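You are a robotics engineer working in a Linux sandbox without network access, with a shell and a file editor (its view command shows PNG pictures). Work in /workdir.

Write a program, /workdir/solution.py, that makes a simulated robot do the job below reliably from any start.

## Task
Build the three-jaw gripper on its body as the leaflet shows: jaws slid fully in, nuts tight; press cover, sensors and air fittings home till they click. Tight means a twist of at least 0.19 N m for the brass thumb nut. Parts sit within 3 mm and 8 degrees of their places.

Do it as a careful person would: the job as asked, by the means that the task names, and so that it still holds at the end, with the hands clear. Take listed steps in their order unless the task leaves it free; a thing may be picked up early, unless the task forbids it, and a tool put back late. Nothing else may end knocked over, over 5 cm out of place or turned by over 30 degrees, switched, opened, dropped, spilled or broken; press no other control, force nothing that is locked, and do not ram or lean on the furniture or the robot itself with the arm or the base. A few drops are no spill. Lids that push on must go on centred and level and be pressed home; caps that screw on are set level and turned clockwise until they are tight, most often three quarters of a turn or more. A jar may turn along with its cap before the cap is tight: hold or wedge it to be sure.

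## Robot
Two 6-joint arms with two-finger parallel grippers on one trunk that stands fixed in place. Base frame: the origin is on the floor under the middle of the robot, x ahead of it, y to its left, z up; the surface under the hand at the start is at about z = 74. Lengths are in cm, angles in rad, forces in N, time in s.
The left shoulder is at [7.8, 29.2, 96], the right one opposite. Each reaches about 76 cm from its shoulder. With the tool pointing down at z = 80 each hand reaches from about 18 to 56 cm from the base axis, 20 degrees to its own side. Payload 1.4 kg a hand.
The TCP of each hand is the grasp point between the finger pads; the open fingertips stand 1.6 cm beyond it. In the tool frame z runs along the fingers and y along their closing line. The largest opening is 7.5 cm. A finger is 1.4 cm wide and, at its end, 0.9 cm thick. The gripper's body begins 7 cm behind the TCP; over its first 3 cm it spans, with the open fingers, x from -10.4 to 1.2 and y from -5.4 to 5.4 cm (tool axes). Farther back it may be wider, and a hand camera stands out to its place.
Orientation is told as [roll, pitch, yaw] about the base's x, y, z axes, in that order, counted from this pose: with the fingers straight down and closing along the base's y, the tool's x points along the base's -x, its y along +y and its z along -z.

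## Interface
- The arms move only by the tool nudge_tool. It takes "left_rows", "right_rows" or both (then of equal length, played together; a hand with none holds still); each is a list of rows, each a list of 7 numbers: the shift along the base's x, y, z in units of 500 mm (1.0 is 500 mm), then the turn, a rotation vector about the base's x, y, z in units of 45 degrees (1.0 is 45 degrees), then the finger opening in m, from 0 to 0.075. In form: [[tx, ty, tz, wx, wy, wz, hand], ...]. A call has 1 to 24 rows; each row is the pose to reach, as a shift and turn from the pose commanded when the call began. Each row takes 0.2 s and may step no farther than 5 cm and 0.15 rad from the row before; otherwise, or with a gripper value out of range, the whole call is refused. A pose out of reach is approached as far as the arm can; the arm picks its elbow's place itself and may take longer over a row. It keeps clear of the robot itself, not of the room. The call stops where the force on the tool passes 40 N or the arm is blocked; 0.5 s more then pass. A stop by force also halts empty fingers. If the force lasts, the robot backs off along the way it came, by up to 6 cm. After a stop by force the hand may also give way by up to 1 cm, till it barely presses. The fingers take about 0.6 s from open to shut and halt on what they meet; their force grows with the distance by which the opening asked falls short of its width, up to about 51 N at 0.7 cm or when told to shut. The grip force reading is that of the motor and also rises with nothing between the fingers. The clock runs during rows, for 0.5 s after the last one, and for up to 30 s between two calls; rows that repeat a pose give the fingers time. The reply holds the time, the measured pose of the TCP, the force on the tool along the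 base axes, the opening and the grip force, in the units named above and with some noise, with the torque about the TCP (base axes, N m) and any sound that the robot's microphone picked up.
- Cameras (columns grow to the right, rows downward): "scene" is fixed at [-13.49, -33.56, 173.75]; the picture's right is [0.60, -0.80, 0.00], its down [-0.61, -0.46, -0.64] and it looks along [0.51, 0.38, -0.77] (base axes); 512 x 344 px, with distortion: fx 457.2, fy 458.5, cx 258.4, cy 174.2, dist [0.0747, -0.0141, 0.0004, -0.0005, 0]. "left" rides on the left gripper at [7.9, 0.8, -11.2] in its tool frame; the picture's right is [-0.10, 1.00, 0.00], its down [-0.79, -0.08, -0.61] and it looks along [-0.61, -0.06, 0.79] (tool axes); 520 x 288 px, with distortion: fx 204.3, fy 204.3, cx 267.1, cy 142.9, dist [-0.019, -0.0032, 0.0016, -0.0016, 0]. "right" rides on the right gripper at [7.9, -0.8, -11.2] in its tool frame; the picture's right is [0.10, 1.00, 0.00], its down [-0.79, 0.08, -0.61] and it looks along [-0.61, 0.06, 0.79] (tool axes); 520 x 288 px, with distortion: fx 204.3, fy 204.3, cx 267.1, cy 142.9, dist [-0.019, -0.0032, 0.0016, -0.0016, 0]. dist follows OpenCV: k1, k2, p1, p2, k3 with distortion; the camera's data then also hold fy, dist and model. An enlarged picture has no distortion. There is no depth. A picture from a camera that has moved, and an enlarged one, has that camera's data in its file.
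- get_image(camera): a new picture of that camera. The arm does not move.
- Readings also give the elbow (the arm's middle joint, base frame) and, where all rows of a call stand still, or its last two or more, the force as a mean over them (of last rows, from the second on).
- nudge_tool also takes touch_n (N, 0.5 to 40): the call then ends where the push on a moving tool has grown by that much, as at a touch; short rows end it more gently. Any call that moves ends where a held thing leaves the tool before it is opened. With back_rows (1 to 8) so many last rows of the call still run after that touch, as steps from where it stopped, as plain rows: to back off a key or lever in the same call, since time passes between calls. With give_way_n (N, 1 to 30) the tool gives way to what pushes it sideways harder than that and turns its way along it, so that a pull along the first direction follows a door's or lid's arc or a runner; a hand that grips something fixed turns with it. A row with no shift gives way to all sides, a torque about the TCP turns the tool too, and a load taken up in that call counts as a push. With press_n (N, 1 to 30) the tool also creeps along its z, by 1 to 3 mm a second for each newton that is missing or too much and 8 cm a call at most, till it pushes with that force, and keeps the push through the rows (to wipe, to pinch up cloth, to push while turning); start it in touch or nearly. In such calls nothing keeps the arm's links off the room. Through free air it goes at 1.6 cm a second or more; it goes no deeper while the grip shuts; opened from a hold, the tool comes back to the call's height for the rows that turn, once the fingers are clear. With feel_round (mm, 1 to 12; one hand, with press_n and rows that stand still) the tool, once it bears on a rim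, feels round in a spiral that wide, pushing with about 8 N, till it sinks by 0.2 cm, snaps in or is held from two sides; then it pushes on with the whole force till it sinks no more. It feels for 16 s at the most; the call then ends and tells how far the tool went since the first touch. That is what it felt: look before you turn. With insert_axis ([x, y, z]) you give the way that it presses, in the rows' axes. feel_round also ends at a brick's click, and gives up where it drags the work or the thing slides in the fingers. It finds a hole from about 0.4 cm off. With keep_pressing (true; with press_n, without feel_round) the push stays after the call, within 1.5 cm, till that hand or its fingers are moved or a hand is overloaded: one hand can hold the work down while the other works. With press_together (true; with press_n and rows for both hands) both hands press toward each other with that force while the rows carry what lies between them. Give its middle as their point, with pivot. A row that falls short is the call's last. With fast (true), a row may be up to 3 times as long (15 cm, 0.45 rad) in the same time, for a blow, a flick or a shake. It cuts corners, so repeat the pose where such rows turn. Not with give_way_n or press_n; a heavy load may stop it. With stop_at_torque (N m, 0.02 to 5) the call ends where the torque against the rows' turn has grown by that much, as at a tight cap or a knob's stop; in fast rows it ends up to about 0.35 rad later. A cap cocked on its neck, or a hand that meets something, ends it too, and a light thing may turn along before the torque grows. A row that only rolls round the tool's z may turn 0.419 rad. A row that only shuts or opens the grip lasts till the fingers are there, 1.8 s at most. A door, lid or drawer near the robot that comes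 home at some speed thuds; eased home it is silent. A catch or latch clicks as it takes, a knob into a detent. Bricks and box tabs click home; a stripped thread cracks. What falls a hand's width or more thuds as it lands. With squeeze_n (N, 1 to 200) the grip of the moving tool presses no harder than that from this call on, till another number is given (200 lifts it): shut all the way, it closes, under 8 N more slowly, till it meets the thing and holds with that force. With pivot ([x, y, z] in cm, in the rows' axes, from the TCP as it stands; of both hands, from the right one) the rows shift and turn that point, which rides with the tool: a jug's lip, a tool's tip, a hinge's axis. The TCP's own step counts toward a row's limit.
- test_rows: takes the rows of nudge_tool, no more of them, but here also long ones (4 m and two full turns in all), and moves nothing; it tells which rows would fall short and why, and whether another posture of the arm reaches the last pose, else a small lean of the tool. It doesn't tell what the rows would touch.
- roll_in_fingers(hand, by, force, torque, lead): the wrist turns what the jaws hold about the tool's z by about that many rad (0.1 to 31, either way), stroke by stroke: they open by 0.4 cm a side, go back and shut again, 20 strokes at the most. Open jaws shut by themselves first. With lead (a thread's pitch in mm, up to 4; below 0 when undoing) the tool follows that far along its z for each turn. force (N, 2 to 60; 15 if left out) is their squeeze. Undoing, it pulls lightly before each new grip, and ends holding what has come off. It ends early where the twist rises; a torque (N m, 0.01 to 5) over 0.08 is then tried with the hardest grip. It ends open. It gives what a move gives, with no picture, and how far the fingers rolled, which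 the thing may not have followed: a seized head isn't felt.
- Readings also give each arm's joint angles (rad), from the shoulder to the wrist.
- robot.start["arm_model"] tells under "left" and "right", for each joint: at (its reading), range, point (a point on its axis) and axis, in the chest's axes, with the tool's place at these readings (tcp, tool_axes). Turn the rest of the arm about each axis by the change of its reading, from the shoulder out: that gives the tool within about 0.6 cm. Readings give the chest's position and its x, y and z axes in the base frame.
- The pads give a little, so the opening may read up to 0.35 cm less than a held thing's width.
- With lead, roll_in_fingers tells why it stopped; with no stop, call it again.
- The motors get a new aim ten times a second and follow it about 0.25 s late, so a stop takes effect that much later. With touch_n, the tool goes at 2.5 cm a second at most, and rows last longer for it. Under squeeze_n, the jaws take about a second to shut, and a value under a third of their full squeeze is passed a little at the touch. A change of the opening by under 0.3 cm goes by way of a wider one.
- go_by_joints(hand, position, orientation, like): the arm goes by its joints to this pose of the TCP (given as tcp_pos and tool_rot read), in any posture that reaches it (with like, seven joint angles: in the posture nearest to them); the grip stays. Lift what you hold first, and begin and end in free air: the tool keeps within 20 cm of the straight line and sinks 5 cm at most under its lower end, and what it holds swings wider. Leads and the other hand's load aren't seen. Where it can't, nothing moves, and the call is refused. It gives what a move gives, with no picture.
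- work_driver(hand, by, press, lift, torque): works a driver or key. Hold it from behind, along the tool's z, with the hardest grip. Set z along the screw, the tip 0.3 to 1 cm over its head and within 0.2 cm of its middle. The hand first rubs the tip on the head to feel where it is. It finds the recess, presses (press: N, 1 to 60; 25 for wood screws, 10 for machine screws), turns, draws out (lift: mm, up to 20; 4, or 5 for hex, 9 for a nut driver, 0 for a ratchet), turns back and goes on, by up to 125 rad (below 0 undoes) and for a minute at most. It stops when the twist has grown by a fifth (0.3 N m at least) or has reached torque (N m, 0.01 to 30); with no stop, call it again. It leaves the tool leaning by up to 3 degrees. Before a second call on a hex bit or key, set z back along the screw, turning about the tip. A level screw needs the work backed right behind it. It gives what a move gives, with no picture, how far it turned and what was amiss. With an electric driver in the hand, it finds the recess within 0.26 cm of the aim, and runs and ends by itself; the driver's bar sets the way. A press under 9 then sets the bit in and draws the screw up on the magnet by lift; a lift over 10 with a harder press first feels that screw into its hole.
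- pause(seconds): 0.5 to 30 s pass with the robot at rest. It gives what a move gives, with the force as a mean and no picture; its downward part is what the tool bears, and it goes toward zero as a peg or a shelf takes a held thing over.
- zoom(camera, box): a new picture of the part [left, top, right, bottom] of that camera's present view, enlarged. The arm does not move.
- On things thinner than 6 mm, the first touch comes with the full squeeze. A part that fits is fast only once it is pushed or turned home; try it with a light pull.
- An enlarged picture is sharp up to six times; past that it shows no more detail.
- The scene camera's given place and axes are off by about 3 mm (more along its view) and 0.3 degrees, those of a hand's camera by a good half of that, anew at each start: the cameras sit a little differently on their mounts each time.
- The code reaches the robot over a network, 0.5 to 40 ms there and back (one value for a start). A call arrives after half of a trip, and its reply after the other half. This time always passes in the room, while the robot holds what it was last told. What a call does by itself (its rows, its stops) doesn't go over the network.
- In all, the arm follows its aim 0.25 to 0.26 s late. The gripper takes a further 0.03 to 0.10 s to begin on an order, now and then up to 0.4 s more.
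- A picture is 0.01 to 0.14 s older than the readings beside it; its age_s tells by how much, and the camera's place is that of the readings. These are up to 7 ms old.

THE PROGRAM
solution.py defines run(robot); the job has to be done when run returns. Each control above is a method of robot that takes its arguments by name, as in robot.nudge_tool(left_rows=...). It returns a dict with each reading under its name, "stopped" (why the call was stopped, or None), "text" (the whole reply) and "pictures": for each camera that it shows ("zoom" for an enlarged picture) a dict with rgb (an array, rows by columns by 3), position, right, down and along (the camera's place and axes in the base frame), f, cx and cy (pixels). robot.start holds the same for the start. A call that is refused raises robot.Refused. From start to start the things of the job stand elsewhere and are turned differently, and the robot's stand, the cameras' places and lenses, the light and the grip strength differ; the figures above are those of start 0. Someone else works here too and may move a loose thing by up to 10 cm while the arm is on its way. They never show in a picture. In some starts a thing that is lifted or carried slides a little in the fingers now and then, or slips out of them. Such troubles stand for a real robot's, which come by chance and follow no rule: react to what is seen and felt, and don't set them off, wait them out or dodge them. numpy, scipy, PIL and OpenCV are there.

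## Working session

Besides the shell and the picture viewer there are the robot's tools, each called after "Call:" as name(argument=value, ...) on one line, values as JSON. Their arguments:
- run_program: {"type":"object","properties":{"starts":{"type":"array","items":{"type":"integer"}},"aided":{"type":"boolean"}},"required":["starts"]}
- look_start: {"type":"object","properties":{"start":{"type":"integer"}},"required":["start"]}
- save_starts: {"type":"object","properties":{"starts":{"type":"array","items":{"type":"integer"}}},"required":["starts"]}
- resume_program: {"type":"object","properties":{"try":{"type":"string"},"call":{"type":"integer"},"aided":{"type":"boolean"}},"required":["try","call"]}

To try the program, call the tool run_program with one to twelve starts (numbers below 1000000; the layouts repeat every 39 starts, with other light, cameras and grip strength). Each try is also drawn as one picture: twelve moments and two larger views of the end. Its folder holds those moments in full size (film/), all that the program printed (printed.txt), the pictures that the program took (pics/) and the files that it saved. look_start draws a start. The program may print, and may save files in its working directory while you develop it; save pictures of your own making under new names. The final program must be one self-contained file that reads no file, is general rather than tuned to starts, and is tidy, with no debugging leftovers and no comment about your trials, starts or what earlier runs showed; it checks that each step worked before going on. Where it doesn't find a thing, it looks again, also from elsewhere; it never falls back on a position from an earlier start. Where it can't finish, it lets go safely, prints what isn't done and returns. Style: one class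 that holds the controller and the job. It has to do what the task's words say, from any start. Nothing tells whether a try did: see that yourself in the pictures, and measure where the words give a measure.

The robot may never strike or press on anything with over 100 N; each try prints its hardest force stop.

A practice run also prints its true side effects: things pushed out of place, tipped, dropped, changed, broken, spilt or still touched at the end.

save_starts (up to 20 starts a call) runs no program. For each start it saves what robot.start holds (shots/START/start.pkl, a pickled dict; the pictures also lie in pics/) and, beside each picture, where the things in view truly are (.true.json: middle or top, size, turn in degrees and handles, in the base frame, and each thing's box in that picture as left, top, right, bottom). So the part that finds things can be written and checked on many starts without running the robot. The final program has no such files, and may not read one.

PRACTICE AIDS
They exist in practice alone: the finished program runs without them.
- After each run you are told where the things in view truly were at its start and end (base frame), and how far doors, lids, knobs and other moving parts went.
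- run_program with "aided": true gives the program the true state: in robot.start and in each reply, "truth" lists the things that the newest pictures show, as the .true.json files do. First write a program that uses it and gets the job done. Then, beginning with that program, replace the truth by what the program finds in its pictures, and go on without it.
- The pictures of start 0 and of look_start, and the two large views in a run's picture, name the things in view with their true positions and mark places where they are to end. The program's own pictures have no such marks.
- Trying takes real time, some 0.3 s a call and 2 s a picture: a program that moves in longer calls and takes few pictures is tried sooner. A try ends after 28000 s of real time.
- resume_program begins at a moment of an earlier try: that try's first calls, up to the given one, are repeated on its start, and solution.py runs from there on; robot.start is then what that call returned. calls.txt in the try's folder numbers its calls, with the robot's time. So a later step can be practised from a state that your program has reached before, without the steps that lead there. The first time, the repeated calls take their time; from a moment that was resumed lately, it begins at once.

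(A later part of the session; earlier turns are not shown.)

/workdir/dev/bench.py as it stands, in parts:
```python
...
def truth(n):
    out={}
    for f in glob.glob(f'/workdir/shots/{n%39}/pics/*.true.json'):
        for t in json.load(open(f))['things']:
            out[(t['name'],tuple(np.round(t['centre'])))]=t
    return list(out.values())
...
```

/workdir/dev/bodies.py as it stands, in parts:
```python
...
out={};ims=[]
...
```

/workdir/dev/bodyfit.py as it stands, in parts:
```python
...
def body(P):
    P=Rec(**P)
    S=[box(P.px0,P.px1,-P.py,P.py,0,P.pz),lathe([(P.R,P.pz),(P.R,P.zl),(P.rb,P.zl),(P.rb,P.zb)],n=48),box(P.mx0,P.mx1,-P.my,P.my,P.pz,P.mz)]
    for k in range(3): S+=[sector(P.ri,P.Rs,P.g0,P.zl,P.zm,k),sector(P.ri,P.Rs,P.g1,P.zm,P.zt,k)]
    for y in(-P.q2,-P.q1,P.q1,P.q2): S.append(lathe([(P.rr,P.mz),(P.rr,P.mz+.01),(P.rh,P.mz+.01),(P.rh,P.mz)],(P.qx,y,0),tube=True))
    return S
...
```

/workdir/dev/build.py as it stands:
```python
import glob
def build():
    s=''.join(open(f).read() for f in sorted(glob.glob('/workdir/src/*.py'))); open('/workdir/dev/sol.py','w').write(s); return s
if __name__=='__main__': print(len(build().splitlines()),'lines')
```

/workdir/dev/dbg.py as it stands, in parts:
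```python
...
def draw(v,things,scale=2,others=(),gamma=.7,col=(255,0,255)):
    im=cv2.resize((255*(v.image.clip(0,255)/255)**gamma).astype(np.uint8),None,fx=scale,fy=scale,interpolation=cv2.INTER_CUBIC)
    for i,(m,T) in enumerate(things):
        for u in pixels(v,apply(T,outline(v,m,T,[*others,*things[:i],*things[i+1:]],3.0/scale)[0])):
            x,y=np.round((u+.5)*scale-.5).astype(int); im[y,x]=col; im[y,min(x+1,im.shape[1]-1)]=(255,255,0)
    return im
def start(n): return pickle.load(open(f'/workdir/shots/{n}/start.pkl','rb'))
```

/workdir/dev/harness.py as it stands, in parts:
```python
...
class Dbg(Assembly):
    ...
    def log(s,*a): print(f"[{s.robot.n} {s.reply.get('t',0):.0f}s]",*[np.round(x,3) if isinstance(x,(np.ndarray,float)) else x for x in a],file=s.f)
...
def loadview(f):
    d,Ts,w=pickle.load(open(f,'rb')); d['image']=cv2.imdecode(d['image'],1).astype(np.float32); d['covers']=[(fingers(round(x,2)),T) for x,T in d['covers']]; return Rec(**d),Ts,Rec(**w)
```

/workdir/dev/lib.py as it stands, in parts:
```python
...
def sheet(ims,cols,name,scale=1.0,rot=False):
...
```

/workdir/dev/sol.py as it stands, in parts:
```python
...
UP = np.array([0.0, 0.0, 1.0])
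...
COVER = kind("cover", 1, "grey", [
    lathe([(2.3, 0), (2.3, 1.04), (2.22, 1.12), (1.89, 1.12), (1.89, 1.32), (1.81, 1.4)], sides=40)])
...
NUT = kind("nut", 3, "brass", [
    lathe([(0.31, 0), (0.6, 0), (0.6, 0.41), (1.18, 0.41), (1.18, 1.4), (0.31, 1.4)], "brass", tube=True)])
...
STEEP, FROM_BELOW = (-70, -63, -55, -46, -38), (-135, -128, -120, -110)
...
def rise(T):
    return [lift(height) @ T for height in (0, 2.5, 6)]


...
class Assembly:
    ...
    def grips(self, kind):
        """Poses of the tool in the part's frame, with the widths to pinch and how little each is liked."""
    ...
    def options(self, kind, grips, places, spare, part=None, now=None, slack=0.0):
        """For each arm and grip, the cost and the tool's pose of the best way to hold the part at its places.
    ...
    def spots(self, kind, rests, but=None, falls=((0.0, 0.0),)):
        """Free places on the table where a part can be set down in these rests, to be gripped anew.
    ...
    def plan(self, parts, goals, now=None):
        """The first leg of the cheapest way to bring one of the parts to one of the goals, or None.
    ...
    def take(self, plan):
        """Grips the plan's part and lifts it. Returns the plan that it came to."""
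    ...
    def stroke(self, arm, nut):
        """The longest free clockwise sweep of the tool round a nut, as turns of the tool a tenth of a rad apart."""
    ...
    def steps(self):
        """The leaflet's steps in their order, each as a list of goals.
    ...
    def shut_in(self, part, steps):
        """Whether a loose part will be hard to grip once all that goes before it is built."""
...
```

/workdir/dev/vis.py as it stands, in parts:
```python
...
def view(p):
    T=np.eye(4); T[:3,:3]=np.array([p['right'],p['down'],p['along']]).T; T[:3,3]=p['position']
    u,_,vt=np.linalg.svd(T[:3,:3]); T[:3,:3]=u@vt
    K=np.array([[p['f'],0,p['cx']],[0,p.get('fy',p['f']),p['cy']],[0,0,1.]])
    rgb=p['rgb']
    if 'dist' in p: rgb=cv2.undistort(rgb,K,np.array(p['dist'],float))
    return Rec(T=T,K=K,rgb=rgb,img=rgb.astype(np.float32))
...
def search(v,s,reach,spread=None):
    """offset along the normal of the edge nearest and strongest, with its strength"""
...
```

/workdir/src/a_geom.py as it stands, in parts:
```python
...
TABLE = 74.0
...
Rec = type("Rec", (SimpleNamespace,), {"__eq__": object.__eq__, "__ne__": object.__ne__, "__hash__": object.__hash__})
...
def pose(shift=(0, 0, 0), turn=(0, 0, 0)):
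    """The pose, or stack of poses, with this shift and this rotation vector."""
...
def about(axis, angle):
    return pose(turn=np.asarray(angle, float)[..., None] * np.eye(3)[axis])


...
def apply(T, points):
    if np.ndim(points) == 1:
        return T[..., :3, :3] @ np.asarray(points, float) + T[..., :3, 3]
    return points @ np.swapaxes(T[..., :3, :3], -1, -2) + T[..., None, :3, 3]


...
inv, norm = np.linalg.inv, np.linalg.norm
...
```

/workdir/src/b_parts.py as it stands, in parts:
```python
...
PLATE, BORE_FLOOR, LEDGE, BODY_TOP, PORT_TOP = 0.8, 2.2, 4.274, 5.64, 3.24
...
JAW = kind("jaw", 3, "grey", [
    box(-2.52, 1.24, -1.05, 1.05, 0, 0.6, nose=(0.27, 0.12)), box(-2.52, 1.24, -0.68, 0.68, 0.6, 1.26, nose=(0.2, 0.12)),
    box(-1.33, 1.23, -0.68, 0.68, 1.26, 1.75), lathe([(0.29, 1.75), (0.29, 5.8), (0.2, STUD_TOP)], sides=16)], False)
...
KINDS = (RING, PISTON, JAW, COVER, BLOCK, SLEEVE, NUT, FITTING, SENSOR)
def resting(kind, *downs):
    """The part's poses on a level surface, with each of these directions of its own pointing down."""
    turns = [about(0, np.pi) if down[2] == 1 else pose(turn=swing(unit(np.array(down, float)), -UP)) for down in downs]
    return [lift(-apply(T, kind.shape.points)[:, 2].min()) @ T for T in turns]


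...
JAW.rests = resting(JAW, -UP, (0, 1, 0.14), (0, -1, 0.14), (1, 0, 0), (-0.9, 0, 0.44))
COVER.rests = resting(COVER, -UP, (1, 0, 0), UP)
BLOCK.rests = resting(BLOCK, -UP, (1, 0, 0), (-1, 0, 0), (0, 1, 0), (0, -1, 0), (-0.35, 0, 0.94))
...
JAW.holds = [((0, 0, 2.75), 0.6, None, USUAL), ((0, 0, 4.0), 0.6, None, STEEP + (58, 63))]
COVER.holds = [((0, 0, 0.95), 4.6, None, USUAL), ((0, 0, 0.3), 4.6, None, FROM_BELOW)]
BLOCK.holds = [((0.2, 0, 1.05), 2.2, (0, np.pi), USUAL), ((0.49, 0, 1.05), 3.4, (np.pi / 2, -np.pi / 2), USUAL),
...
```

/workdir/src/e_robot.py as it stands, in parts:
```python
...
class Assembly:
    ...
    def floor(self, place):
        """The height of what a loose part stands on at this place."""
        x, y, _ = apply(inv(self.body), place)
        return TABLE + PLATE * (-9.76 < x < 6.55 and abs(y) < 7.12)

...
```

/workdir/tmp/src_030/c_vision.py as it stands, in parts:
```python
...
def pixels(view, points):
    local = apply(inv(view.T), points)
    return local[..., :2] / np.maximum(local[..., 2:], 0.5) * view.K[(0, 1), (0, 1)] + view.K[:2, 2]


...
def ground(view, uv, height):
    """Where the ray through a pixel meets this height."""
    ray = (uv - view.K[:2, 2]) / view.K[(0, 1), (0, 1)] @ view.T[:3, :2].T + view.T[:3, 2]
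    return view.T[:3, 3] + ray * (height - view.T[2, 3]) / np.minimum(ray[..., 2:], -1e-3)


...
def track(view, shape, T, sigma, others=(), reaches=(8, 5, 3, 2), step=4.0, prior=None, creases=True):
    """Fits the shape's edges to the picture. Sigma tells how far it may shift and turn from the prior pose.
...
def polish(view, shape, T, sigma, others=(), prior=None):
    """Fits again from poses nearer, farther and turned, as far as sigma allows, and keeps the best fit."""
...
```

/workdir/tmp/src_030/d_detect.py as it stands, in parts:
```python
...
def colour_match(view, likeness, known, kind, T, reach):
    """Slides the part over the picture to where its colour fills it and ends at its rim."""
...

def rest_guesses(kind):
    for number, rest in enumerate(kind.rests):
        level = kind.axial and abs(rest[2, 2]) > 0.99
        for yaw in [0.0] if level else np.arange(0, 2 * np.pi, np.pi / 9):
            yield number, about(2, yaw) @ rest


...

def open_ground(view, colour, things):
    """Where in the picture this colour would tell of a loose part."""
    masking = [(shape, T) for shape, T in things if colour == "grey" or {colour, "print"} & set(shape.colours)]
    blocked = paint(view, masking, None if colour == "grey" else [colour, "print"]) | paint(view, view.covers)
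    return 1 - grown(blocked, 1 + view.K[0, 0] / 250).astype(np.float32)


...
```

```bash
cd /workdir; cat src/h_job.py; cat dev/harness.py; cat dev/bench.py; cat dev/sum.py dev/lg.sh
```

```text
    # ---- the steps

    def steps(self):
        """The leaflet's steps in their order, each as a list of goals.

        Entry is the height over its seat at which a part meets its hole or stud; it is let go at release."""
        def goals(kind, skill, seats, entry, release=0.0):
            way = [lift(h) for h in (release, (release + entry) / 2, entry + 0.5, entry + 3)]
            if kind is JAW:
                way = pose([(0, 0, 0), (MOUTH / 2, 0, 0), (MOUTH, 0, 0), (MOUTH, 0, 3)])
            if kind is NUT:
                way[1] = way[0] @ about(2, -0.8)
            return [Rec(kind=kind, skill=skill, seat=seat, entry=entry, release=release, way=self.body @ seat @ way,
                        slot=k if kind.count == 3 else None, price=0.0, clicked=False, done=False)
                    for k, seat in enumerate(seats)]

        jaws = about(2, SLOTS) @ pose((STUD_RADIUS, 0, LEDGE))
        return [goals(RING, self.lower_in, [lift(BORE_FLOOR)], BODY_TOP - BORE_FLOOR, 3.0),
                goals(PISTON, self.lower_in, [lift(BORE_FLOOR + 1.2)], BODY_TOP - BORE_FLOOR - 1.2, 0.15),
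                goals(JAW, self.slide_in, jaws, 0.0),
                goals(COVER, self.press_in, [lift(BODY_TOP)], 1.16),
                goals(BLOCK, self.lower_in, jaws @ lift(1.4), STUD_TOP - 1.75),
                goals(SLEEVE, self.lower_in, jaws @ lift(2.83), STUD_TOP - 2.83, 0.4),
                goals(NUT, self.start_nut, jaws @ lift(5.03), STUD_TOP - 5.03, 0.6),
                goals(FITTING, self.press_in, pose([(PORT_X, y, PORT_TOP - 1.3) for y in FITTING_PORTS]), 1.3),
                goals(SENSOR, self.press_in, pose([(PORT_X, y, PORT_TOP - 1.3) for y in SENSOR_PORTS]), 1.3)]

    def still_held(self, arm):
        if arm.held and arm.width < min(arm.held.width - 0.45, 0.5 * arm.held.width):
            arm.held = None
        return arm.held is not None

    def put_in(self, arm, goal, again=False):
        """Does the goal's skill with the held part. If that fails, the part is taken out again."""
        try:
            if again:
                self.back_out(arm, goal)
            goal.skill(arm, goal)
        except Trouble:
            arm.shunned.append(arm.tool)
            if self.still_held(arm):
                self.back_out(arm, goal)
            raise
        finally:
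            if arm.held is None:
                self.built.append(Rec(kind=goal.kind, T=self.body @ goal.seat, goal=goal, tight=False))

    def deliver(self, parts, goals):
        """Takes one of the parts and puts it in, or sets it down where it can be gripped better. Returns the arm."""
        kind = goals[0].kind
        plan = self.plan(parts, goals) if parts else None
        self.log("plan", kind.name, plan and (plan.cost, plan.arm.hand, plan.part.T[:3, 3], plan.goal.way[0][:3, 3]))
        if plan is None:
            self.loose = [part for part in self.loose if part not in parts]
            raise Trouble(f"no {kind.name} is found that can be gripped")
        plan = self.take(plan)
        self.measure_held(plan.arm)
        if plan.goal.seat is None:
            self.set_down(plan.arm, self.bring(plan.arm, [plan.goal]))
        else:
            self.put_in(plan.arm, self.bring(plan.arm, goals))
        return plan.arm

    def fetch(self, goals, attempt):
        kind = goals[0].kind
        if not any(part.kind is kind for part in self.loose):
            self.survey([kind], 3.0 * (-1) ** attempt * (attempt % 3))
        return self.deliver([part for part in self.loose if part.kind is kind], goals)

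    def shut_in(self, part, steps):
        """Whether a loose part will be hard to grip once all that goes before it is built."""
        if norm(part.T[:2, 3] - self.body[:2, 3]) > 15:
            return False
        built, grips = self.built, self.grips(part.kind)
        now = (self.options(part.kind, grips, rise(part.T), 1.2, part)[0] + grips.dislike).min()
        self.built = [Rec(kind=goal.kind, T=self.body @ goal.seat)
                      for goals in steps[:KINDS.index(part.kind)] for goal in goals]
        later = (self.options(part.kind, grips, rise(part.T), 1.2, part)[0] + grips.dislike).min()
        self.built = built
        self.log("shut in", part.kind.name, now, later) if later > 1.5 else None
        return later > now + 1.5

    def make_room(self, steps):
        """Moves loose parts away from the body before they are shut in."""
        for _ in range(4):
            part = next((part for part in self.loose if self.shut_in(part, steps)), None)
            try:
                if part is None:
                    return
                self.deliver([part], self.spots(part.kind, part.kind.rests[:2], part))
            except Trouble as trouble:
                self.recover(trouble)

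    def recover(self, trouble):
        """Frees both hands: what they hold goes to a free spot of the table."""
        print(f"Trouble: {trouble}.")
        self.log("TROUBLE", trouble)
        for arm, attempt in product(self.arms, range(4)):
            try:
                if self.still_held(arm):
                    kind, as_held = arm.held.kind, arm.held.T[2, :3]
                    rests = (kind.rests[:1], kind.rests, resting(kind, as_held))[min(attempt, 2)]
                    self.set_down(arm, self.bring(arm, self.spots(kind, rests, None, [(0, 0), (1, 0)])))
                    arm.free = True
                elif not arm.parked and not arm.free:
                    self.relax(arm)
                    self.let_go(arm, 0.9 * (arm.opening == 0), np.clip(TRAVEL_HEIGHT - arm.tool[2, 3], 0.5, 5.0))
                    arm.free = True
                    self.scan(arm)
            except Trouble as more:
                self.log("TROUBLE in recovery", more)

    def do_step(self, goals):
        """Works at a step till all its goals are seen to be met, or it has gone wrong too often."""
        arm, troubles = None, 0
        for _ in range(8 + 8 * len(goals)):
            begun = [part for part in self.built if part.goal in goals and not part.goal.done]
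            try:
                if begun:
                    arm = self.finish(begun[0], arm)
                    begun[0].goal.done = arm is None
                else:
                    arm = self.fetch([goal for goal in goals if not goal.done], troubles)
            except Trouble as trouble:
                arm, troubles = None, troubles + 1
                self.recover(trouble)
            if all(goal.done for goal in goals):
                self.log("STEP DONE", goals[0].kind.name)
                return
        raise Trouble(f"the step with the {goals[0].kind.name} is not done, nor those after it")

    def work(self):
        try:
            self.prepare()
            self.survey(KINDS)
            steps = self.steps()
            for goals in steps:
                self.make_room(steps)
                self.do_step(goals)
            nuts = next(goals for goals in steps if goals[0].kind is NUT)
            for goal in nuts:
                goal.done = False
            self.do_step(nuts)
            print("The gripper is built.")
        except Trouble as trouble:
            self.recover(trouble)
            print(f"Not finished: {trouble}.")
        for arm in self.arms:
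            if not arm.parked:
                self.park(arm)


def run(robot):
    Assembly(robot).work()
import sys; sys.path.insert(0,'/workdir/dev')
from dbg import *
import sol,traceback
class Counting:
    def __init__(s,r): s._r=r; s.n=0; s.start=r.start; s.Refused=r.Refused
    def __getattr__(s,k):
        f=getattr(s._r,k)
        def g(**kw):
            s.n+=1; r=f(**kw); s.last=(k,kw); return r
        return g
class Dbg(Assembly):
    def __init__(s,robot):
        os.makedirs('v',exist_ok=True); s.k=0; s.f=open('log.txt','w',buffering=1); s.moves=[]; s.t0=time.time(); c=Counting(robot); c.start={**c.start,'pictures':c.start['pictures'] if len(c.start.get('pictures',{}))==3 else start(0)['pictures']}; super().__init__(c)
    def log(s,*a): print(f"[{s.robot.n} {s.reply.get('t',0):.0f}s]",*[np.round(x,3) if isinstance(x,(np.ndarray,float)) else x for x in a],file=s.f)
    def show(s,view,tag,things,*a):
        things=[t for t in things if t[1] is not None]; s.k+=1; name=f'v/{s.k:03d}_{tag}'
        cv2.imwrite(name+'.jpg',draw(view,things,1.0 if 0 else 2)[...,::-1],[1,88]); s.log(name,*a)
        d=dict(view.__dict__); d['image']=cv2.imencode('.png',view.image.astype(np.uint8))[1]; d['covers']=[(-2*m.points[0,1],T) for m,T in view.covers[:1]]
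        pickle.dump((d,[T for _,T in things],dict(body=s.body,leaflet=s.leaflet,built=[(p.kind.name,p.T) for p in s.built])),open(name+'.pkl','wb'))
    def play(s,arm,joints,**kw):
        q0=arm.q
        try: super().play(arm,joints,**kw)
        finally:
            s.moves.append((arm.hand,q0,np.array(joints),arm.q,arm.force,arm.torque,s.robot.n))
            if s.reply.get('heard'): s.log('HEARD',s.reply['heard'])
    def checkpoint(s,tag):
        K={k.name:k for k in KINDS}; d={k:v for k,v in s.__dict__.items() if k not in('robot','f','moves','t0','reply')}
        pickle.dump(d,open(f'cp_{tag}.pkl','wb')); s.log('CHECKPOINT',tag)
    def restore(s,f):
        K={k.name:k for k in KINDS}; d=pickle.load(open(glob.glob('/workdir/runs/'+f)[0],'rb')); rep=s.reply; s.__dict__.update(d)
        s.loose=[Rec(**p.__dict__) for p in s.loose]; s.built=[Rec(**p.__dict__) for p in s.built]
        for p in s.loose+s.built+[a.held for a in s.arms if a.held]: p.kind=K[p.kind.name]
        for p in s.built:
            if hasattr(p,'goal'): p.goal=Rec(**p.goal.__dict__); p.goal.kind=p.kind
        if hasattr(s,'g'): s.g=Rec(**s.g.__dict__); s.g.kind=K[s.g.kind.name]
        for a in s.arms: a.__dict__.setdefault('load',np.zeros(6)); a.__dict__.setdefault('shunned',[])
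        s.note(rep)
    def close(s):
        pickle.dump((s.moves,[(a.sights,a.mount,a.offsets) for a in s.arms],s.body),open('moves.pkl','wb')); print('real',round(time.time()-s.t0),'cpu',round(time.process_time()))
def loadview(f):
    d,Ts,w=pickle.load(open(f,'rb')); d['image']=cv2.imdecode(d['image'],1).astype(np.float32); d['covers']=[(fingers(round(x,2)),T) for x,T in d['covers']]; return Rec(**d),Ts,Rec(**w)
from harness import *
import json,re
def truth(n):
    out={}
    for f in glob.glob(f'/workdir/shots/{n%39}/pics/*.true.json'):
        for t in json.load(open(f))['things']:
            out[(t['name'],tuple(np.round(t['centre'])))]=t
    return list(out.values())
if __name__=='__main__':
    R={}; t0=time.process_time(); bad=[]
    for run in sys.argv[1:]:
        tr=truth(int(run.split('start')[1])); tone={}
        for f in sorted(glob.glob(f'/workdir/runs/{run}/v/*_inspect.pkl')):
            v,Ts,w=loadview(f); things=[(BODY,w.body),(RACK,w.body),(LEAFLET,w.leaflet),(STAND,np.eye(4))]
            t=table_tone(v,things); t=tone[v.name]=t if t is not None else tone.get(v.name,np.array([.08,-.22,4.9]))
            maps=colour_maps(v,t)
            for th in tr:
                kind=[k for k in KINDS if k.name in th['name'].split()][0]; m=np.array(th['centre'])+(-.7,0,0)
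                if norm(pixels(v,m)-v.size/2)>110: continue
                kn=open_ground(v,kind.colour,things); lk=maps[kind.colour]
                bl=sorted(blobs(v,lk*kn,.6),key=lambda b:norm(b[1]-m))[:1]
                if not bl or norm(bl[0][1]-m)>4: continue
                p=identify(v,lk,kn,kind.colour,bl[0][0],.3*bl[0][2],lambda p:74.,things,.3)
                yaw=0 if not p or kind.axial else (np.degrees(np.arctan2(p.T[1,0],p.T[0,0]))-th['yaw']+180)%360-180
                ok=p and p.kind is kind and abs(yaw)<4
                R.setdefault(kind.name,[]).append(f"{p.score*100:.0f}" + ('' if ok else f'!{p.kind.name}{yaw:.0f}') if p else '!')
                if not ok or p.score<.4: bad.append(draw(v,[(p.kind.shape,p.T)] if p else [],1))
    for k,r in R.items(): print(k,' '.join(r))
    print(time.process_time()-t0); bad and sheet(bad[:12],3,'/workdir/tmp/m.png',1)
import sys,glob,re
# sum.py runprefix : one compact block per run
for d in sorted(glob.glob(f'/workdir/runs/{sys.argv[1]}*')):
    L=open(d+'/log.txt').read().splitlines(); print('==',d.split('/')[-1],L[-1][:14])
    print('  ',' '.join(re.sub(r'\[\d+ (\d+)s\] STEP DONE (\w+)',r'\2:\1',l) for l in L if 'STEP DONE' in l))
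    T=[l[:150] for l in L if 'TROUBLE' in l or ('HEARD' in l and 'snap' not in l)]
    for l in T[:int(sys.argv[2]) if len(sys.argv)>2 else 10]: print('  ',l)
    if len(T)>10: print('   ..',len(T))
#!/bin/bash
# lg.sh run [from-line]
cut -c1-${W:-170} /workdir/runs/$1/log.txt | sed 's/np.float64//g; s/^\[\([0-9]*\) [0-9]*s\]/\1/; s/v\///' | grep -v -e _scan -e 'inspect \[\]' | tail -n +${2:-1}
```

```bash
cd /workdir; cat dev/dbg.py; cat tmp/p1.py | head -30; ls runs | tail -12; cat shots/7/pics/000_scene.true.json | head -c 1500; echo; cat dev/layouts.py; python3 dev/build.py; cd dev; python3 -c "import harness; print('ok')"
```

```text
import sys,pickle,glob,time,os; sys.path.insert(0,'/workdir/dev')
from sol import *
from lib import sheet
np.set_printoptions(precision=3,suppress=True,linewidth=190)
def draw(v,things,scale=2,others=(),gamma=.7,col=(255,0,255)):
    im=cv2.resize((255*(v.image.clip(0,255)/255)**gamma).astype(np.uint8),None,fx=scale,fy=scale,interpolation=cv2.INTER_CUBIC)
    for i,(m,T) in enumerate(things):
        for u in pixels(v,apply(T,outline(v,m,T,[*others,*things[:i],*things[i+1:]],3.0/scale)[0])):
            x,y=np.round((u+.5)*scale-.5).astype(int); im[y,x]=col; im[y,min(x+1,im.shape[1]-1)]=(255,255,0)
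    return im
def start(n): return pickle.load(open(f'/workdir/shots/{n}/start.pkl','rb'))
import re
def sub(f,a,b,n=1):
    s=open(f).read(); assert s.count(a)>=1,(f,a[:60]); assert n==0 or s.count(a)==n,(f,a[:60],s.count(a)); open(f,'w').write(s.replace(a,b))
def cut(f,a,b,new):
    s=open(f).read(); i=s.index(a); j=s.index(b,i) if b else len(s); open(f,'w').write(s[:i]+new+s[j:])
A,B,C,D,E,F,G,H=['/workdir/src/'+x for x in 'a_geom.py b_parts.py c_vision.py d_detect.py e_robot.py f_map.py g_skills.py h_job.py'.split()]
024_start12
025_start12
026_start12
027_start12
028_start12
029_start12
030_start0
030_start1
030_start12
030_start2
031_start2
032_start2
{"time_s": 0.0, "things": [{"name": "red buffer ring", "centre": [23.0, 51.6, 74.6], "size": [3.9, 3.9, 1.2], "yaw": -132.0, "tilt": 0, "foot_top_z": [74.0, 75.2], "box": [239, 285, 265, 304]}, {"name": "steel piston", "centre": [20.3, 39.1, 75.7], "size": [4.0, 4.0, 3.4], "yaw": 28.0, "tilt": 0, "foot_top_z": [74.0, 77.4], "box": [262, 243, 284, 268]}, {"name": "dark steel jaw", "centre": [37.1, 25.7, 76.9], "size": [3.8, 2.2, 5.9], "yaw": 31.0, "tilt": 0, "foot_top_z": [74.0, 79.9], "box": [182, 206, 203, 236]}, {"name": "blue stepped block", "centre": [26.4, 41.8, 75.1], "size": [3.4, 2.2, 2.3], "yaw": -79.0, "tilt": 0, "foot_top_z": [74.0, 76.3], "box": [229, 252, 244, 273]}, {"name": "green grip sleeve", "centre": [26.7, 13.4, 75.1], "size": [2.0, 2.0, 2.2], "yaw": 143.0, "tilt": 0, "foot_top_z": [74.0, 76.2], "box": [244, 205, 252, 217]}, {"name": "dark steel jaw", "centre": [19.9, 17.8, 76.9], "size": [3.8, 2.2, 5.9], "yaw": -46.0, "tilt": 0, "foot_top_z": [74.0, 79.9], "box": [267, 195, 286, 225]}, {"name": "blue stepped block", "centre": [32.7, 36.9, 75.1], "size": [3.4, 2.2, 2.3], "yaw": -103.0, "tilt": 0, "foot_top_z":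 [74.0, 76.3], "box": [195, 240, 213, 261]}, {"name": "green grip sleeve", "centre": [27.2, -10.8, 75.1], "size": [2.0, 2.0, 2.2], "yaw": 24.0, "tilt": 0, "foot_top_z": [74.0, 76.2], "box": [250, 180, 256, 189]}, {"name": "dark steel jaw", "centre": [53.7, 40.8, 76.9], "size": [3.8, 2.2, 5.9], "yaw": 10.0, "tilt": 0, "foot_top_z": [74.0, 79.9], "box":
import json, numpy as np, pickle, cv2
from collections import Counter
allp={}
img=np.full((900,1400,3),255,np.uint8)
col={'red':(0,0,255),'steel':(128,128,128),'dark':(0,0,0),'blue':(255,0,0),'green':(0,160,0),'black':(128,0,128),'brass':(0,200,220),'orange':(0,128,255)}
names=Counter(); sizes={}
for s in range(39):
    for c in ('scene','left','right'):
        T=json.load(open(f'shots/{s}/pics/000_{c}.true.json'))['things']
        for t in T:
            sizes.setdefault(t['name'],set()).add(tuple(t['size'])+tuple(t['foot_top_z'])+(t['tilt'],))
    T=json.load(open(f'shots/{s}/pics/000_scene.true.json'))['things']
    for t in T:
        names[t['name']]+=1
        x,y,z=t['centre']
        cv2.circle(img,(int(700-y*10),int(880-x*10)),4,col[t['name'].split()[0]],-1)
        allp.setdefault(t['name'],[]).append(t['centre'])
    st=pickle.load(open(f'shots/{s}/start.pkl','rb'))
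    print(s,len(T),T[0]['foot_top_z'][0],st['chest position'],st['left_tcp_pos'],st['right_tcp_pos'],st['pictures']['scene']['position'],st['pictures']['scene']['f'],st['pictures']['scene']['rgb'].shape,st['pictures']['left']['f'],st['pictures']['right']['f'],st['pictures']['left']['rgb'].shape,st['pictures']['left']['model'])
for g in range(-70,71,10): cv2.line(img,(700-g*10,0),(700-g*10,900),(220,220,220)); cv2.putText(img,str(g),(700-g*10,890),0,.5,(0,0,0))
for g in range(0,81,10): cv2.line(img,(0,880-g*10),(1400,880-g*10),(220,220,220)); cv2.putText(img,str(g),(0,880-g*10),0,.5,(0,0,0))
cv2.imwrite('tmp/m.png',img)
print(names); 
for k,v in sizes.items(): print(k,sorted(v)[:4],len(v))
1785 lines
ok
```

View /workdir/start0/pics/000_scene.png

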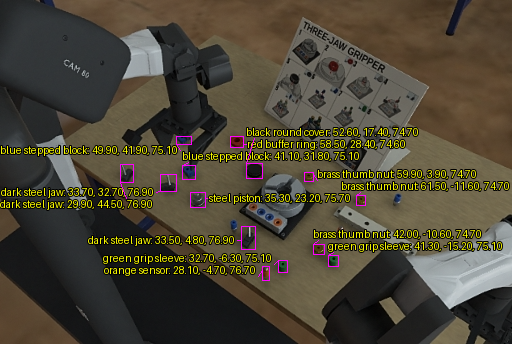

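```bash
cd /workdir/tmp; cat > ed.py <<'EOF'
def sub(f,a,b,n=1):
    s=open(f).read(); assert s.count(a)>=1,(f,a[:60]); assert n==0 or s.count(a)==n,(f,a[:60],s.count(a)); open(f,'w').write(s.replace(a,b))
def cut(f,a,b,new):
    s=open(f).read(); i=s.index(a); j=s.index(b,i) if b else len(s); open(f,'w').write(s[:i]+new+s[j:])
A,B,C,D,E,F,G,H=['/workdir/src/'+x for x in 'a_geom.py b_parts.py c_vision.py d_detect.py e_robot.py f_map.py g_skills.py h_job.py'.split()]
EOF
cat > p3.py <<'EOF'
from ed import *
cut(D,'def rest_guesses','def open_ground','''def colour_guesses(view, likeness, known, kind, uv, reach, floor):
    """For each way that the part can rest, the turns at which its colour best matches the picture round a pixel."""
    coloured = kind.shape.points[kind.shape.faces[kind.shape.colours == kind.colour]].reshape(-1, 3)
    centre = np.median(coloured, 0) if kind is JAW else (coloured.min(0) + coloured.max(0)) / 2
    for number, rest in enumerate(kind.rests):
        matches = []
        for yaw in [0.0] if kind.axial and abs(rest[2, 2]) > 0.99 else np.arange(0, 2 * np.pi, np.pi / 9):
            T = about(2, yaw) @ rest
            middle = apply(T, centre)
            T = pose(ground(view, uv, floor(ground(view, uv, TABLE + PLATE + middle[2])) + middle[2]) - middle) @ T
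            matches.append((*colour_match(view, likeness, known, kind, T, reach), kind, number))
        yield from sorted(matches, key=lambda m: -m[0])[:3 if number else 6]


def identify(view, likeness, known, colour, uv, reach, floor, things, slack):
    """The part of this colour that best explains the picture round a pixel, as a record, or None."""
    guesses = [guess for kind in KINDS if kind.colour == colour
               for guess in colour_guesses(view, likeness, known, kind, uv, reach, floor)]
    fits, top = [], max(guess[0] for guess in guesses)
    for match, T, kind, number in guesses:
        if match < max(0.25, top - 0.2):
            continue
        rest, eye, middle = kind.rests[number], view.T[:3, 3], apply(T, kind.shape.middle)
        height = apply(rest, kind.shape.middle)[2]
        height += floor(ground(view, pixels(view, middle), TABLE + PLATE + height))
        T = pose((middle - eye) * (height - middle[2]) / (middle[2] - eye[2])) @ T
        sigma = np.abs(np.r_[rest[:3, :3].T @ (1, 1, slack), rest[:3, :3].T @ (slack / 20, slack / 20, 0.3)])
        far = max(3, int(0.35 * view.K[0, 0] / norm(middle - eye)))
        T, support = track(view, kind.shape, T, sigma, things, (far, (far + 2) // 2, 2, 2), max(1.5, far / 3))
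        score = support * colour_match(view, likeness, known, kind, T, 0)[0] - 0.05 * (number > 0)
        fits.append(Rec(kind=kind, T=T, rest=number, score=score, sigma=sigma))
    fits = sorted(fits, key=lambda fit: -fit.score)[:3]
    for fit in (fit for fit in fits if fit.score > max(0.12, fits[0].score - 0.12) or fit is fits[0]):
        fit.T, support = polish(view, fit.kind.shape, fit.T, fit.sigma, things)
        fit.score = support * colour_match(view, likeness, known, fit.kind, fit.T, 0)[0] - 0.05 * (fit.rest > 0)
    return max(fits, key=lambda fit: fit.score, default=None)


''')
EOF
python3 p3.py; cd ..; python3 dev/build.py; sed -i "s/ok=p and p.kind is kind and abs(yaw)<4/ok=p and p.kind is kind and abs(yaw)<4 and (p.rest>0)==(th['tilt']>20)/; s/f'!{p.kind.name}{yaw:.0f}'/f'!{p.kind.name}{p.rest}:{yaw:.0f}'/" dev/bench.py; cd dev; time python3 bench.py 030_start0 030_start1 030_start2 030_start12
```

```text
1784 lines
sensor 52 59 54 59 53 46 53 38 63 37 56 54 61 43 52 47 64 48 44 47 54 51
nut 72 44 67 62 64 67 65 65 47 66 51 60 43 62 48 78 61 71 69 65 62 29 37 14 14 28 60 61 28 28 ! 62 61 50 47 60 58 57 72 73
sleeve 75 78 79 80 78 80 80 74 74 73 74 69 73 78 78 80 80 71 71 78 76 69 68 70 81 77 79 76 74 73 68 72 69 73
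jaw 62 56 66 64 67 64 53 37 60 62 60 62 69 60 61 67 69 55 48 68 60 69 48 74!jaw0:8 70!jaw0:8
piston 68 60 61 59 71 ! ! 56 60 54 64
ring 67 63 64 65 61 68 70 64 68 65
block 73 73 70 75 74 68 62 75 73 78 77 59 78 64 77 75 57 75 79 78 77
cover 67!cover2:0 72!cover2:0 71!cover2:0 72!cover2:0 70!cover2:0 74!cover2:0 75!cover2:0 77!cover2:0 69!cover2:0
273.224016882
real	4m13.174s
user	4m33.956s
sys	0m0.646s
```

```bash
cd /workdir; grep -h "inspect.*cover" runs/030_start*/log.txt | cut -c1-120; cat dev/v.py; f=$(grep -h "inspect.*cover" runs/030_start0/log.txt | sed 's/.*v\/\([0-9]*\)_.*/\1/' | tail -1); python3 - <<EOF
import sys; sys.path.insert(0,'dev')
from harness import *
ims=[]
import re
for r in ('030_start0','030_start12'):
    n=[re.search(r'v/(\d+_\w+)',l)[1] for l in open(f'runs/{r}/log.txt') if 'cover' in l and ('inspect' in l or '_done' in l)][-2:]
    for k in n:
        v,Ts,w=loadview(f'runs/{r}/v/{k}.pkl'); ims.append(draw(v,[],1,gamma=.45))
sheet(ims,2,'tmp/m.png',1)
EOF
```

```text
[78 99s] v/056_inspect [('cover', 0, 0.57)]
[286 420s] v/142_inspect [('cover', 0, 0.64)]
[45 58s] v/030_inspect [('cover', 0, 0.57)]
[328 447s] v/175_inspect [('cover', 0, 0.66)]
[396 564s] v/194_inspect [('cover', 0, 0.64)]
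[42 54s] v/028_inspect [('cover', 0, 0.57)]
[294 432s] v/145_inspect [('cover', 0, 0.69)]
[305 451s] v/148_inspect [('cover', 0, 0.61)]
[44 54s] v/030_inspect [('cover', 0, 0.59)]
[314 442s] v/163_inspect [('cover', 0, 0.67)]
import sys,glob,cv2,numpy as np; sys.path.insert(0,'/workdir/dev')
from lib import sheet
# v.py cols scale pattern...
fs=[f for p in sys.argv[3:] for f in sorted(glob.glob('/workdir/runs/'+p)) if f[-3:] in('jpg','png')]; ims=[]
for f in fs:
    im=cv2.imread(f)[...,::-1].copy(); im=cv2.resize(im,(1040,int(1040*im.shape[0]/im.shape[1]))); cv2.putText(im,f.split('/')[3][4:].replace('start','s')+' '+f.split('/')[-1][:-4],(8,36),0,1.2,(0,255,255),3); ims.append(im)
sheet(ims,int(sys.argv[1]),'/workdir/tmp/m.png',float(sys.argv[2])); print(len(ims))
```

View /workdir/tmp/m.png

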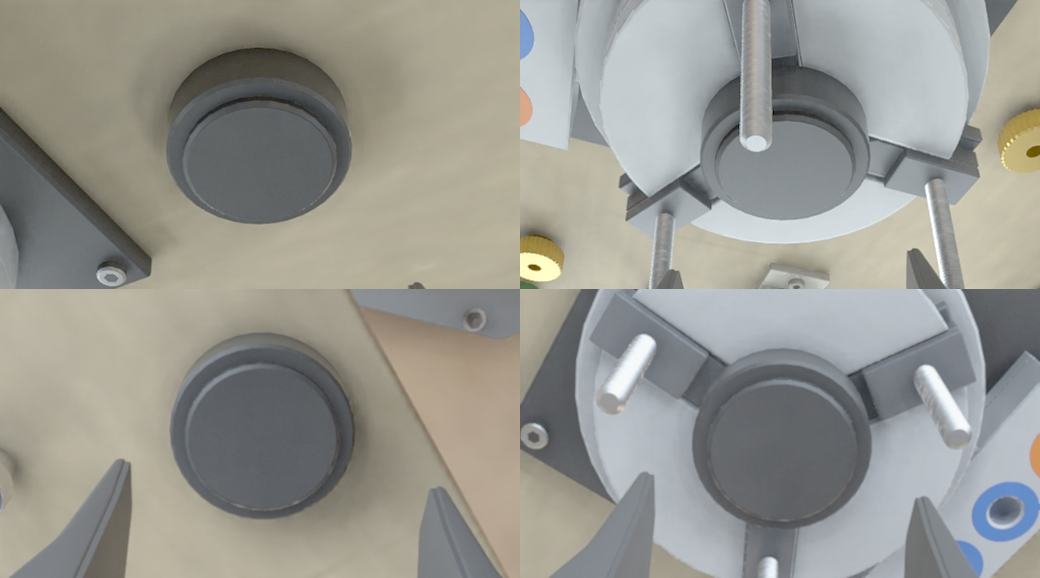

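```bash
cd /workdir/tmp; cat > p4.py <<'EOF'
from ed import *
sub(B,"resting(COVER, -UP, (1, 0, 0), UP)","resting(COVER, -UP, (1, 0, 0))")
sub(B,", ((0, 0, 0.3), 4.6, None, FROM_BELOW)]","]")
EOF
python3 p4.py; cd ..; python3 dev/build.py; cat dev/bodies.py; cat > dev/offline.py <<'EOF'
from bench import *
bodies=pickle.load(open('/workdir/tmp/bodies.pkl','rb'))
class Fake:
    Refused=Exception
    def __init__(s,n): s.start=start(n)
def world(n):
    s=Assembly(Fake(n)); b=np.array(bodies[n]); s.body=pose((*b[:2],TABLE),b[5]*UP); s.leaflet=pose((b[0]+21,b[1],TABLE))
    for th in truth(n):
        kind=[k for k in KINDS if k.name in th['name'].split()][0]
        rest=kind.rests[int(th['tilt']>20)]; T=about(2,np.radians(th['yaw']))@rest
        c=np.array(th['centre']); T=pose((*(c-apply(T,kind.shape.middle))[:2],th['foot_top_z'][0]))@T
        s.loose.append(Rec(kind=kind,T=T))
    return s
def desc(p): return f"{p.arm.hand[0]}{p.cost:.1f}/{np.degrees(np.arcsin(-p.take[2,0])):.0f}"+('*' if p.goal.seat is None else '')
if __name__=='__main__':
  for n in map(int,sys.argv[1:]):
    s=world(n); t0=time.process_time(); steps=s.steps(); out=[f'{n}: body {s.body[0,3]:.0f},{s.body[1,3]:.0f} n={len(s.loose)}']
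    for goals in steps:
        kind=goals[0].kind; o=[]
        for _ in range(4):
            part=next((p for p in s.loose if s.shut_in(p,steps)),None)
            if not part: break
            p=s.plan([part],s.spots(part.kind,part.kind.rests[:2],part)); o.append('ROOM-'+part.kind.name+(desc(p) if p else 'NONE'))
            if p: part.T=p.goal.T
            else: break
        todo=list(goals)
        for _ in range(12):
            parts=[p for p in s.loose if p.kind is kind]
            if not todo: break
            if not parts:
                g=todo.pop(); s.built.append(Rec(kind=kind,T=s.body@g.seat,goal=g)); o.append('?'); continue
            p=s.plan(parts,todo)
            if p is None:
                o.append('NONE'+str(np.round(parts[0].T[:3,3]))); s.loose.remove(parts[0]); continue
            o.append(desc(p))
            if p.goal.seat is None: p.part.T=p.goal.T
            else:
                s.loose.remove(p.part); todo.remove(p.goal); s.built.append(Rec(kind=kind,T=s.body@p.goal.seat,goal=p.goal))
                if kind is NUT: o.append('('+'|'.join(str(len(s.stroke(a,s.built[-1]))) for a in s.arms)+')')
        out.append(kind.name[:3].upper()+' '+' '.join(o))
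    print(' '.join(out),f'[{time.process_time()-t0:.0f}s]',flush=True)
EOF
cd dev; export OMP_NUM_THREADS=1; (python3 offline.py 0 1 7 14 > ../tmp/o1.txt 2>&1 &  python3 offline.py 13 27 35 38 > ../tmp/o2.txt 2>&1; wait); cat ../tmp/o1.txt ../tmp/o2.txt
```

```text
1784 lines
from bodyfit import *
P,Ts=pickle.load(open('tmp/body.pkl','rb')); m=mesh(body(P))
L=pickle.load(open('runs/009_start2/log.pkl','rb'))['pics']
print('scene pose',twist(view(L[0]).T@Ts[0]))
out={};ims=[]
for n in range(39):
    st=pickle.load(open(f'shots/{n}/start.pkl','rb')); v=view(st['pictures']['scene']); C=inv(v.T)
    maps=edge_maps(v,1); best=[]
    for yaw in np.radians(np.arange(-40,41,8)):
        s=samples(m,C@pose((45,0,74),(0,0,yaw)),v,front_tris([(m,C@pose((45,0,74),(0,0,yaw)))]),2)
        if len(s.e)<20: continue
        k=np.round(np.arctan2(s.n[:,1],s.n[:,0])/(np.pi/8)).astype(int)%8
        g=np.stack(np.meshgrid(np.arange(30,62,.3),np.arange(-18,18,.3),[74]),-1).reshape(-1,3)
        uv=np.round(pix(v.K,apply(C,g[:,None]+apply(pose(w=(0,0,yaw)),s.X)[None]))).astype(int)
        sc=maps[k[None],uv[...,1].clip(0,343),uv[...,0].clip(0,511)].mean(1); i=sc.argmax(); best.append((sc[i],g[i],yaw))
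    sc,g,yaw=max(best,key=lambda b:b[0]); B=pose(g,(0,0,yaw))
    T,q,_=track(v,m,C@B,(3,2,2,2),sig=(1,1,.01,.001,.001,.1),step=2)
    t=twist(v.T@T); out[n]=t
    print(n,round(sc,2),round(q,2),t[:2].round(1),round(np.degrees(t[5])),'L %.1f R %.1f'%(np.hypot(t[0]-6,t[1]-30),np.hypot(t[0]-6,t[1]+30)))
    # top-down view in the body frame
    X,Y=np.meshgrid(np.arange(45,-25,-.35),np.arange(35,-35,-.35),indexing='ij')
    uv=pix(v.K,apply(T,np.stack([X,Y,0*X],-1))).astype(np.float32)
    im=cv2.remap(v.rgb,uv[...,0],uv[...,1],cv2.INTER_LINEAR); cv2.putText(im,str(n),(2,14),0,.5,(255,255,0)); ims.append(im)
pickle.dump(out,open('tmp/bodies.pkl','wb')); sheet(ims,8,'tmp/m.png')
0: body 49,5 n=16 RIN ROOM-nutl2.0/30* l2.3/-5 PIS l1.4/12 JAW l0.7/18 l0.9/18 l1.1/30 COV l2.0/12 BLO l0.9/12 l1.2/24 l5.1/30* r1.4/18 SLE l0.7/18 r0.8/24 r1.3/36 NUT l0.7/18 (40|18) r0.8/24 (28|23) r1.4/36 (21|12) FIT ? ? SEN l0.5/18 ? [44s]
1: body 45,9 n=16 RIN l2.5/-5 PIS l1.1/5 JAW l0.7/12 l0.7/18 l1.6/30 COV l1.8/12 BLO l1.0/5 l1.0/18 l2.0/-5 SLE l0.6/18 r0.8/24 r1.1/36 NUT r0.8/24 (39|27) l1.3/36 (39|16) ? FIT ? ? SEN l0.6/18 l0.9/30 [47s]
7: body 39,11 n=16 RIN l1.6/5 PIS l2.3/-15 JAW l0.7/12 l0.7/18 l2.7/-25 COV l1.8/12 BLO l0.8/5 l1.0/5 l1.1/5 SLE l0.6/18 r0.7/24 l0.9/12 NUT r0.7/24 (39|33) l0.8/24 (40|20) l2.2/12 (40|23) FIT ? ? SEN NONE[44.  3. 74.] ? ? [54s]
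14: body 49,-1 n=16 RIN l2.5/-5 PIS l6.1/42* r1.6/18 JAW l0.7/18 l0.9/24 l1.5/42 COV r11.7/36* r7.8/-25 BLO l1.0/18 l1.5/30 l4.4/24* r1.0/18 SLE r0.7/24 l0.7/24 r1.0/30 NUT r0.8/18 (24|35) r1.0/30 (30|23) NONE[ 78. -19.  74.] ? FIT ? ? SEN r0.7/24 ? [42s]
13: body 55,0 n=16 RIN NONE[38. 28. 74.] ? PIS r2.8/30 JAW l0.9/24 l1.1/30 l5.7/42* r1.8/48 COV l11.6/48* l4.4/-37 BLO l1.3/24 l2.7/42 l4.9/30* r1.3/30 SLE r0.9/30 l1.1/36 r1.4/42 NUT r0.9/30 (15|22) l1.0/30 (20|16) r1.5/42 (7|5) FIT ? ? SEN r0.6/18 ? [146s]
27: body 39,-5 n=16 RIN r1.6/5 PIS l5.6/53* r1.0/5 JAW l0.7/12 l0.8/24 l1.1/24 COV l1.7/12 BLO l0.9/12 l1.6/18 l4.3/18* r1.0/18 SLE l0.6/18 r0.7/12 l0.8/24 NUT r0.6/12 (30|39) r0.6/18 (39|40) r0.8/24 (25|39) FIT ? ? SEN r0.7/12 ? [78s]
35: body 39,5 n=16 RIN r4.1/12 PIS l1.0/5 JAW l0.7/12 l0.9/12 r1.0/30 COV l1.7/12 BLO l0.8/12 l0.9/12 l1.1/5 SLE l0.7/24 l0.7/24 r1.4/30 NUT r0.7/18 (39|39) r0.8/18 (39|33) r1.0/30 (39|27) FIT ? ? SEN NONE[27. -5. 75.] ? ? [45s]
38: body 44,-5 n=16 RIN l2.2/-5 PIS l1.5/18 JAW r0.7/18 r0.8/18 r1.2/36 COV l5.1/24* r1.7/12 BLO r0.9/12 r1.3/30 l4.2/12* l1.0/18 SLE r0.6/18 r0.7/24 r0.9/30 NUT r0.6/18 (25|40) r0.7/18 (37|39) r0.9/18 (21|36) FIT ? ? SEN r0.5/18 ? [65s]
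```

```bash
cd /workdir/dev; cat > t6.py <<'EOF'
from offline import *
def build_to(s,kind):
    steps=s.steps()
    for goals in steps:
        if goals[0].kind is kind: return goals
        for g in goals: s.built.append(Rec(kind=g.kind,T=s.body@g.seat,goal=g))
        s.loose=[p for p in s.loose if p.kind is not goals[0].kind]
def table(n,kind,k=0):
    s=world(n); goals=build_to(s,kind); gr=s.grips(kind); part=[p for p in s.loose if p.kind is kind][k]
    print(n,kind.name,part.T[:3,3],part.T[:3,2],s.body[:2,3]); print('pitch',np.degrees(np.arctan2(-gr.poses[:,2,0],-gr.poses[:,2,2])).round())
    np.set_printoptions(precision=1)
    print('take',s.options(kind,gr,rise(part.T),1.2,part)[0])
    for g in goals: print('put',s.options(kind,gr,g.way,.9)[0])
    return s,goals,part,gr
if __name__=='__main__':
    table(7,SENSOR); table(35,SENSOR); table(13,RING)
    for n in range(39):
        print(n,[(t['name'].split()[-1],t['centre'],t['tilt'],t['yaw']) for t in truth(n) if t['tilt']>5 or t['foot_top_z'][0]>74.2],end='; ')
EOF
python3 t6.py
```

```text
7 sensor [44.497  3.389 74.39 ] [0.927 0.375 0.   ] [39.357 10.856]
pitch [-45. -38. -32. -25. -15.  -5.   5.  12.  18.  24.  30.  36.  42.  48.  53.  58.  63.]
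take [[inf inf inf inf inf inf inf inf inf inf inf inf inf inf inf inf inf]
 [inf inf inf inf inf inf inf inf inf inf inf inf inf inf inf inf inf]]
put [[1.  0.6 0.5 0.4 0.4 0.3 0.3 0.3 0.3 0.3 0.4 0.4 0.5 0.9 1.4 2.3 3.4]
 [0.7 0.6 0.7 0.8 0.8 0.9 0.4 0.3 0.3 0.3 0.3 0.3 0.3 0.3 0.3 0.4 0.4]]
put [[0.4 0.4 0.4 0.4 0.4 0.4 0.4 0.4 0.4 0.4 0.4 0.4 0.4 0.4 0.4 0.4 0.5]
 [inf inf inf inf inf inf 3.5 0.9 0.4 0.4 0.3 0.3 0.5 0.5 0.8 1.7 3. ]]
35 sensor [26.7 -4.7 74.6] [ 1.  -0.2  0. ] [38.8  4.7]
pitch [-45. -38. -32. -25. -15.  -5.   5.  12.  18.  24.  30.  36.  42.  48.  53.  58.  63.]
take [[inf inf inf inf inf inf inf inf inf inf inf inf inf inf inf inf inf]
 [inf inf inf inf inf inf inf inf inf inf inf inf inf inf inf inf inf]]
put [[2.5 1.2 0.7 0.6 0.5 0.3 0.3 0.3 0.3 0.3 0.3 0.4 0.5 0.8 1.1 2.  3.3]
 [0.6 0.5 0.6 0.7 0.6 0.5 0.3 0.3 0.3 0.3 0.3 0.3 0.4 0.4 0.4 0.4 0.4]]
put [[0.4 0.4 0.4 0.4 0.4 0.4 0.3 0.3 0.3 0.4 0.4 0.4 0.4 0.4 0.4 0.4 0.4]
 [inf inf inf inf 1.2 0.7 0.4 0.3 0.3 0.3 0.3 0.3 0.5 0.6 0.9 1.8 3.7]]
13 ring [38.4 28.4 74. ] [0. 0. 1.] [54.8  0.5]
pitch [-45. -38. -32. -25. -15.  -5.   5.  12.  18.  24.  30.  36.  42.  48.  53.  58.  63.]
take [[inf inf inf 0.8 0.3 0.3 0.3 0.3 0.4 0.4 0.4 0.4 0.4 0.4 inf inf inf]
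 [inf inf inf inf inf inf inf inf inf inf inf inf inf 0.6 inf inf inf]]
put [[inf inf inf inf inf inf inf inf inf inf inf inf inf inf inf inf inf]
 [inf inf inf inf inf inf inf inf inf inf inf inf inf inf inf inf inf]]
0 []; 1 []; 2 []; 3 []; 4 []; 5 []; 6 []; 7 [('sensor', [47.0, 4.4, 74.7], 90, 22.0)]; 8 []; 9 []; 10 []; 11 []; 12 []; 13 []; 14 []; 15 []; 16 []; 17 []; 18 []; 19 []; 20 []; 21 []; 22 []; 23 []; 24 []; 25 []; 26 []; 27 [('sensor', [33.3, 1.6, 77.5], 0, 123.0)]; 28 []; 29 []; 30 []; 31 []; 32 [('sensor', [41.6, -6.1, 77.5], 0, 5.0)]; 33 []; 34 [('sensor', [49.2, -3.0, 77.5], 0, 91.0)]; 35 [('sensor', [29.4, -5.1, 74.7], 90, -9.0)]; 36 []; 37 []; 38 []; 
```

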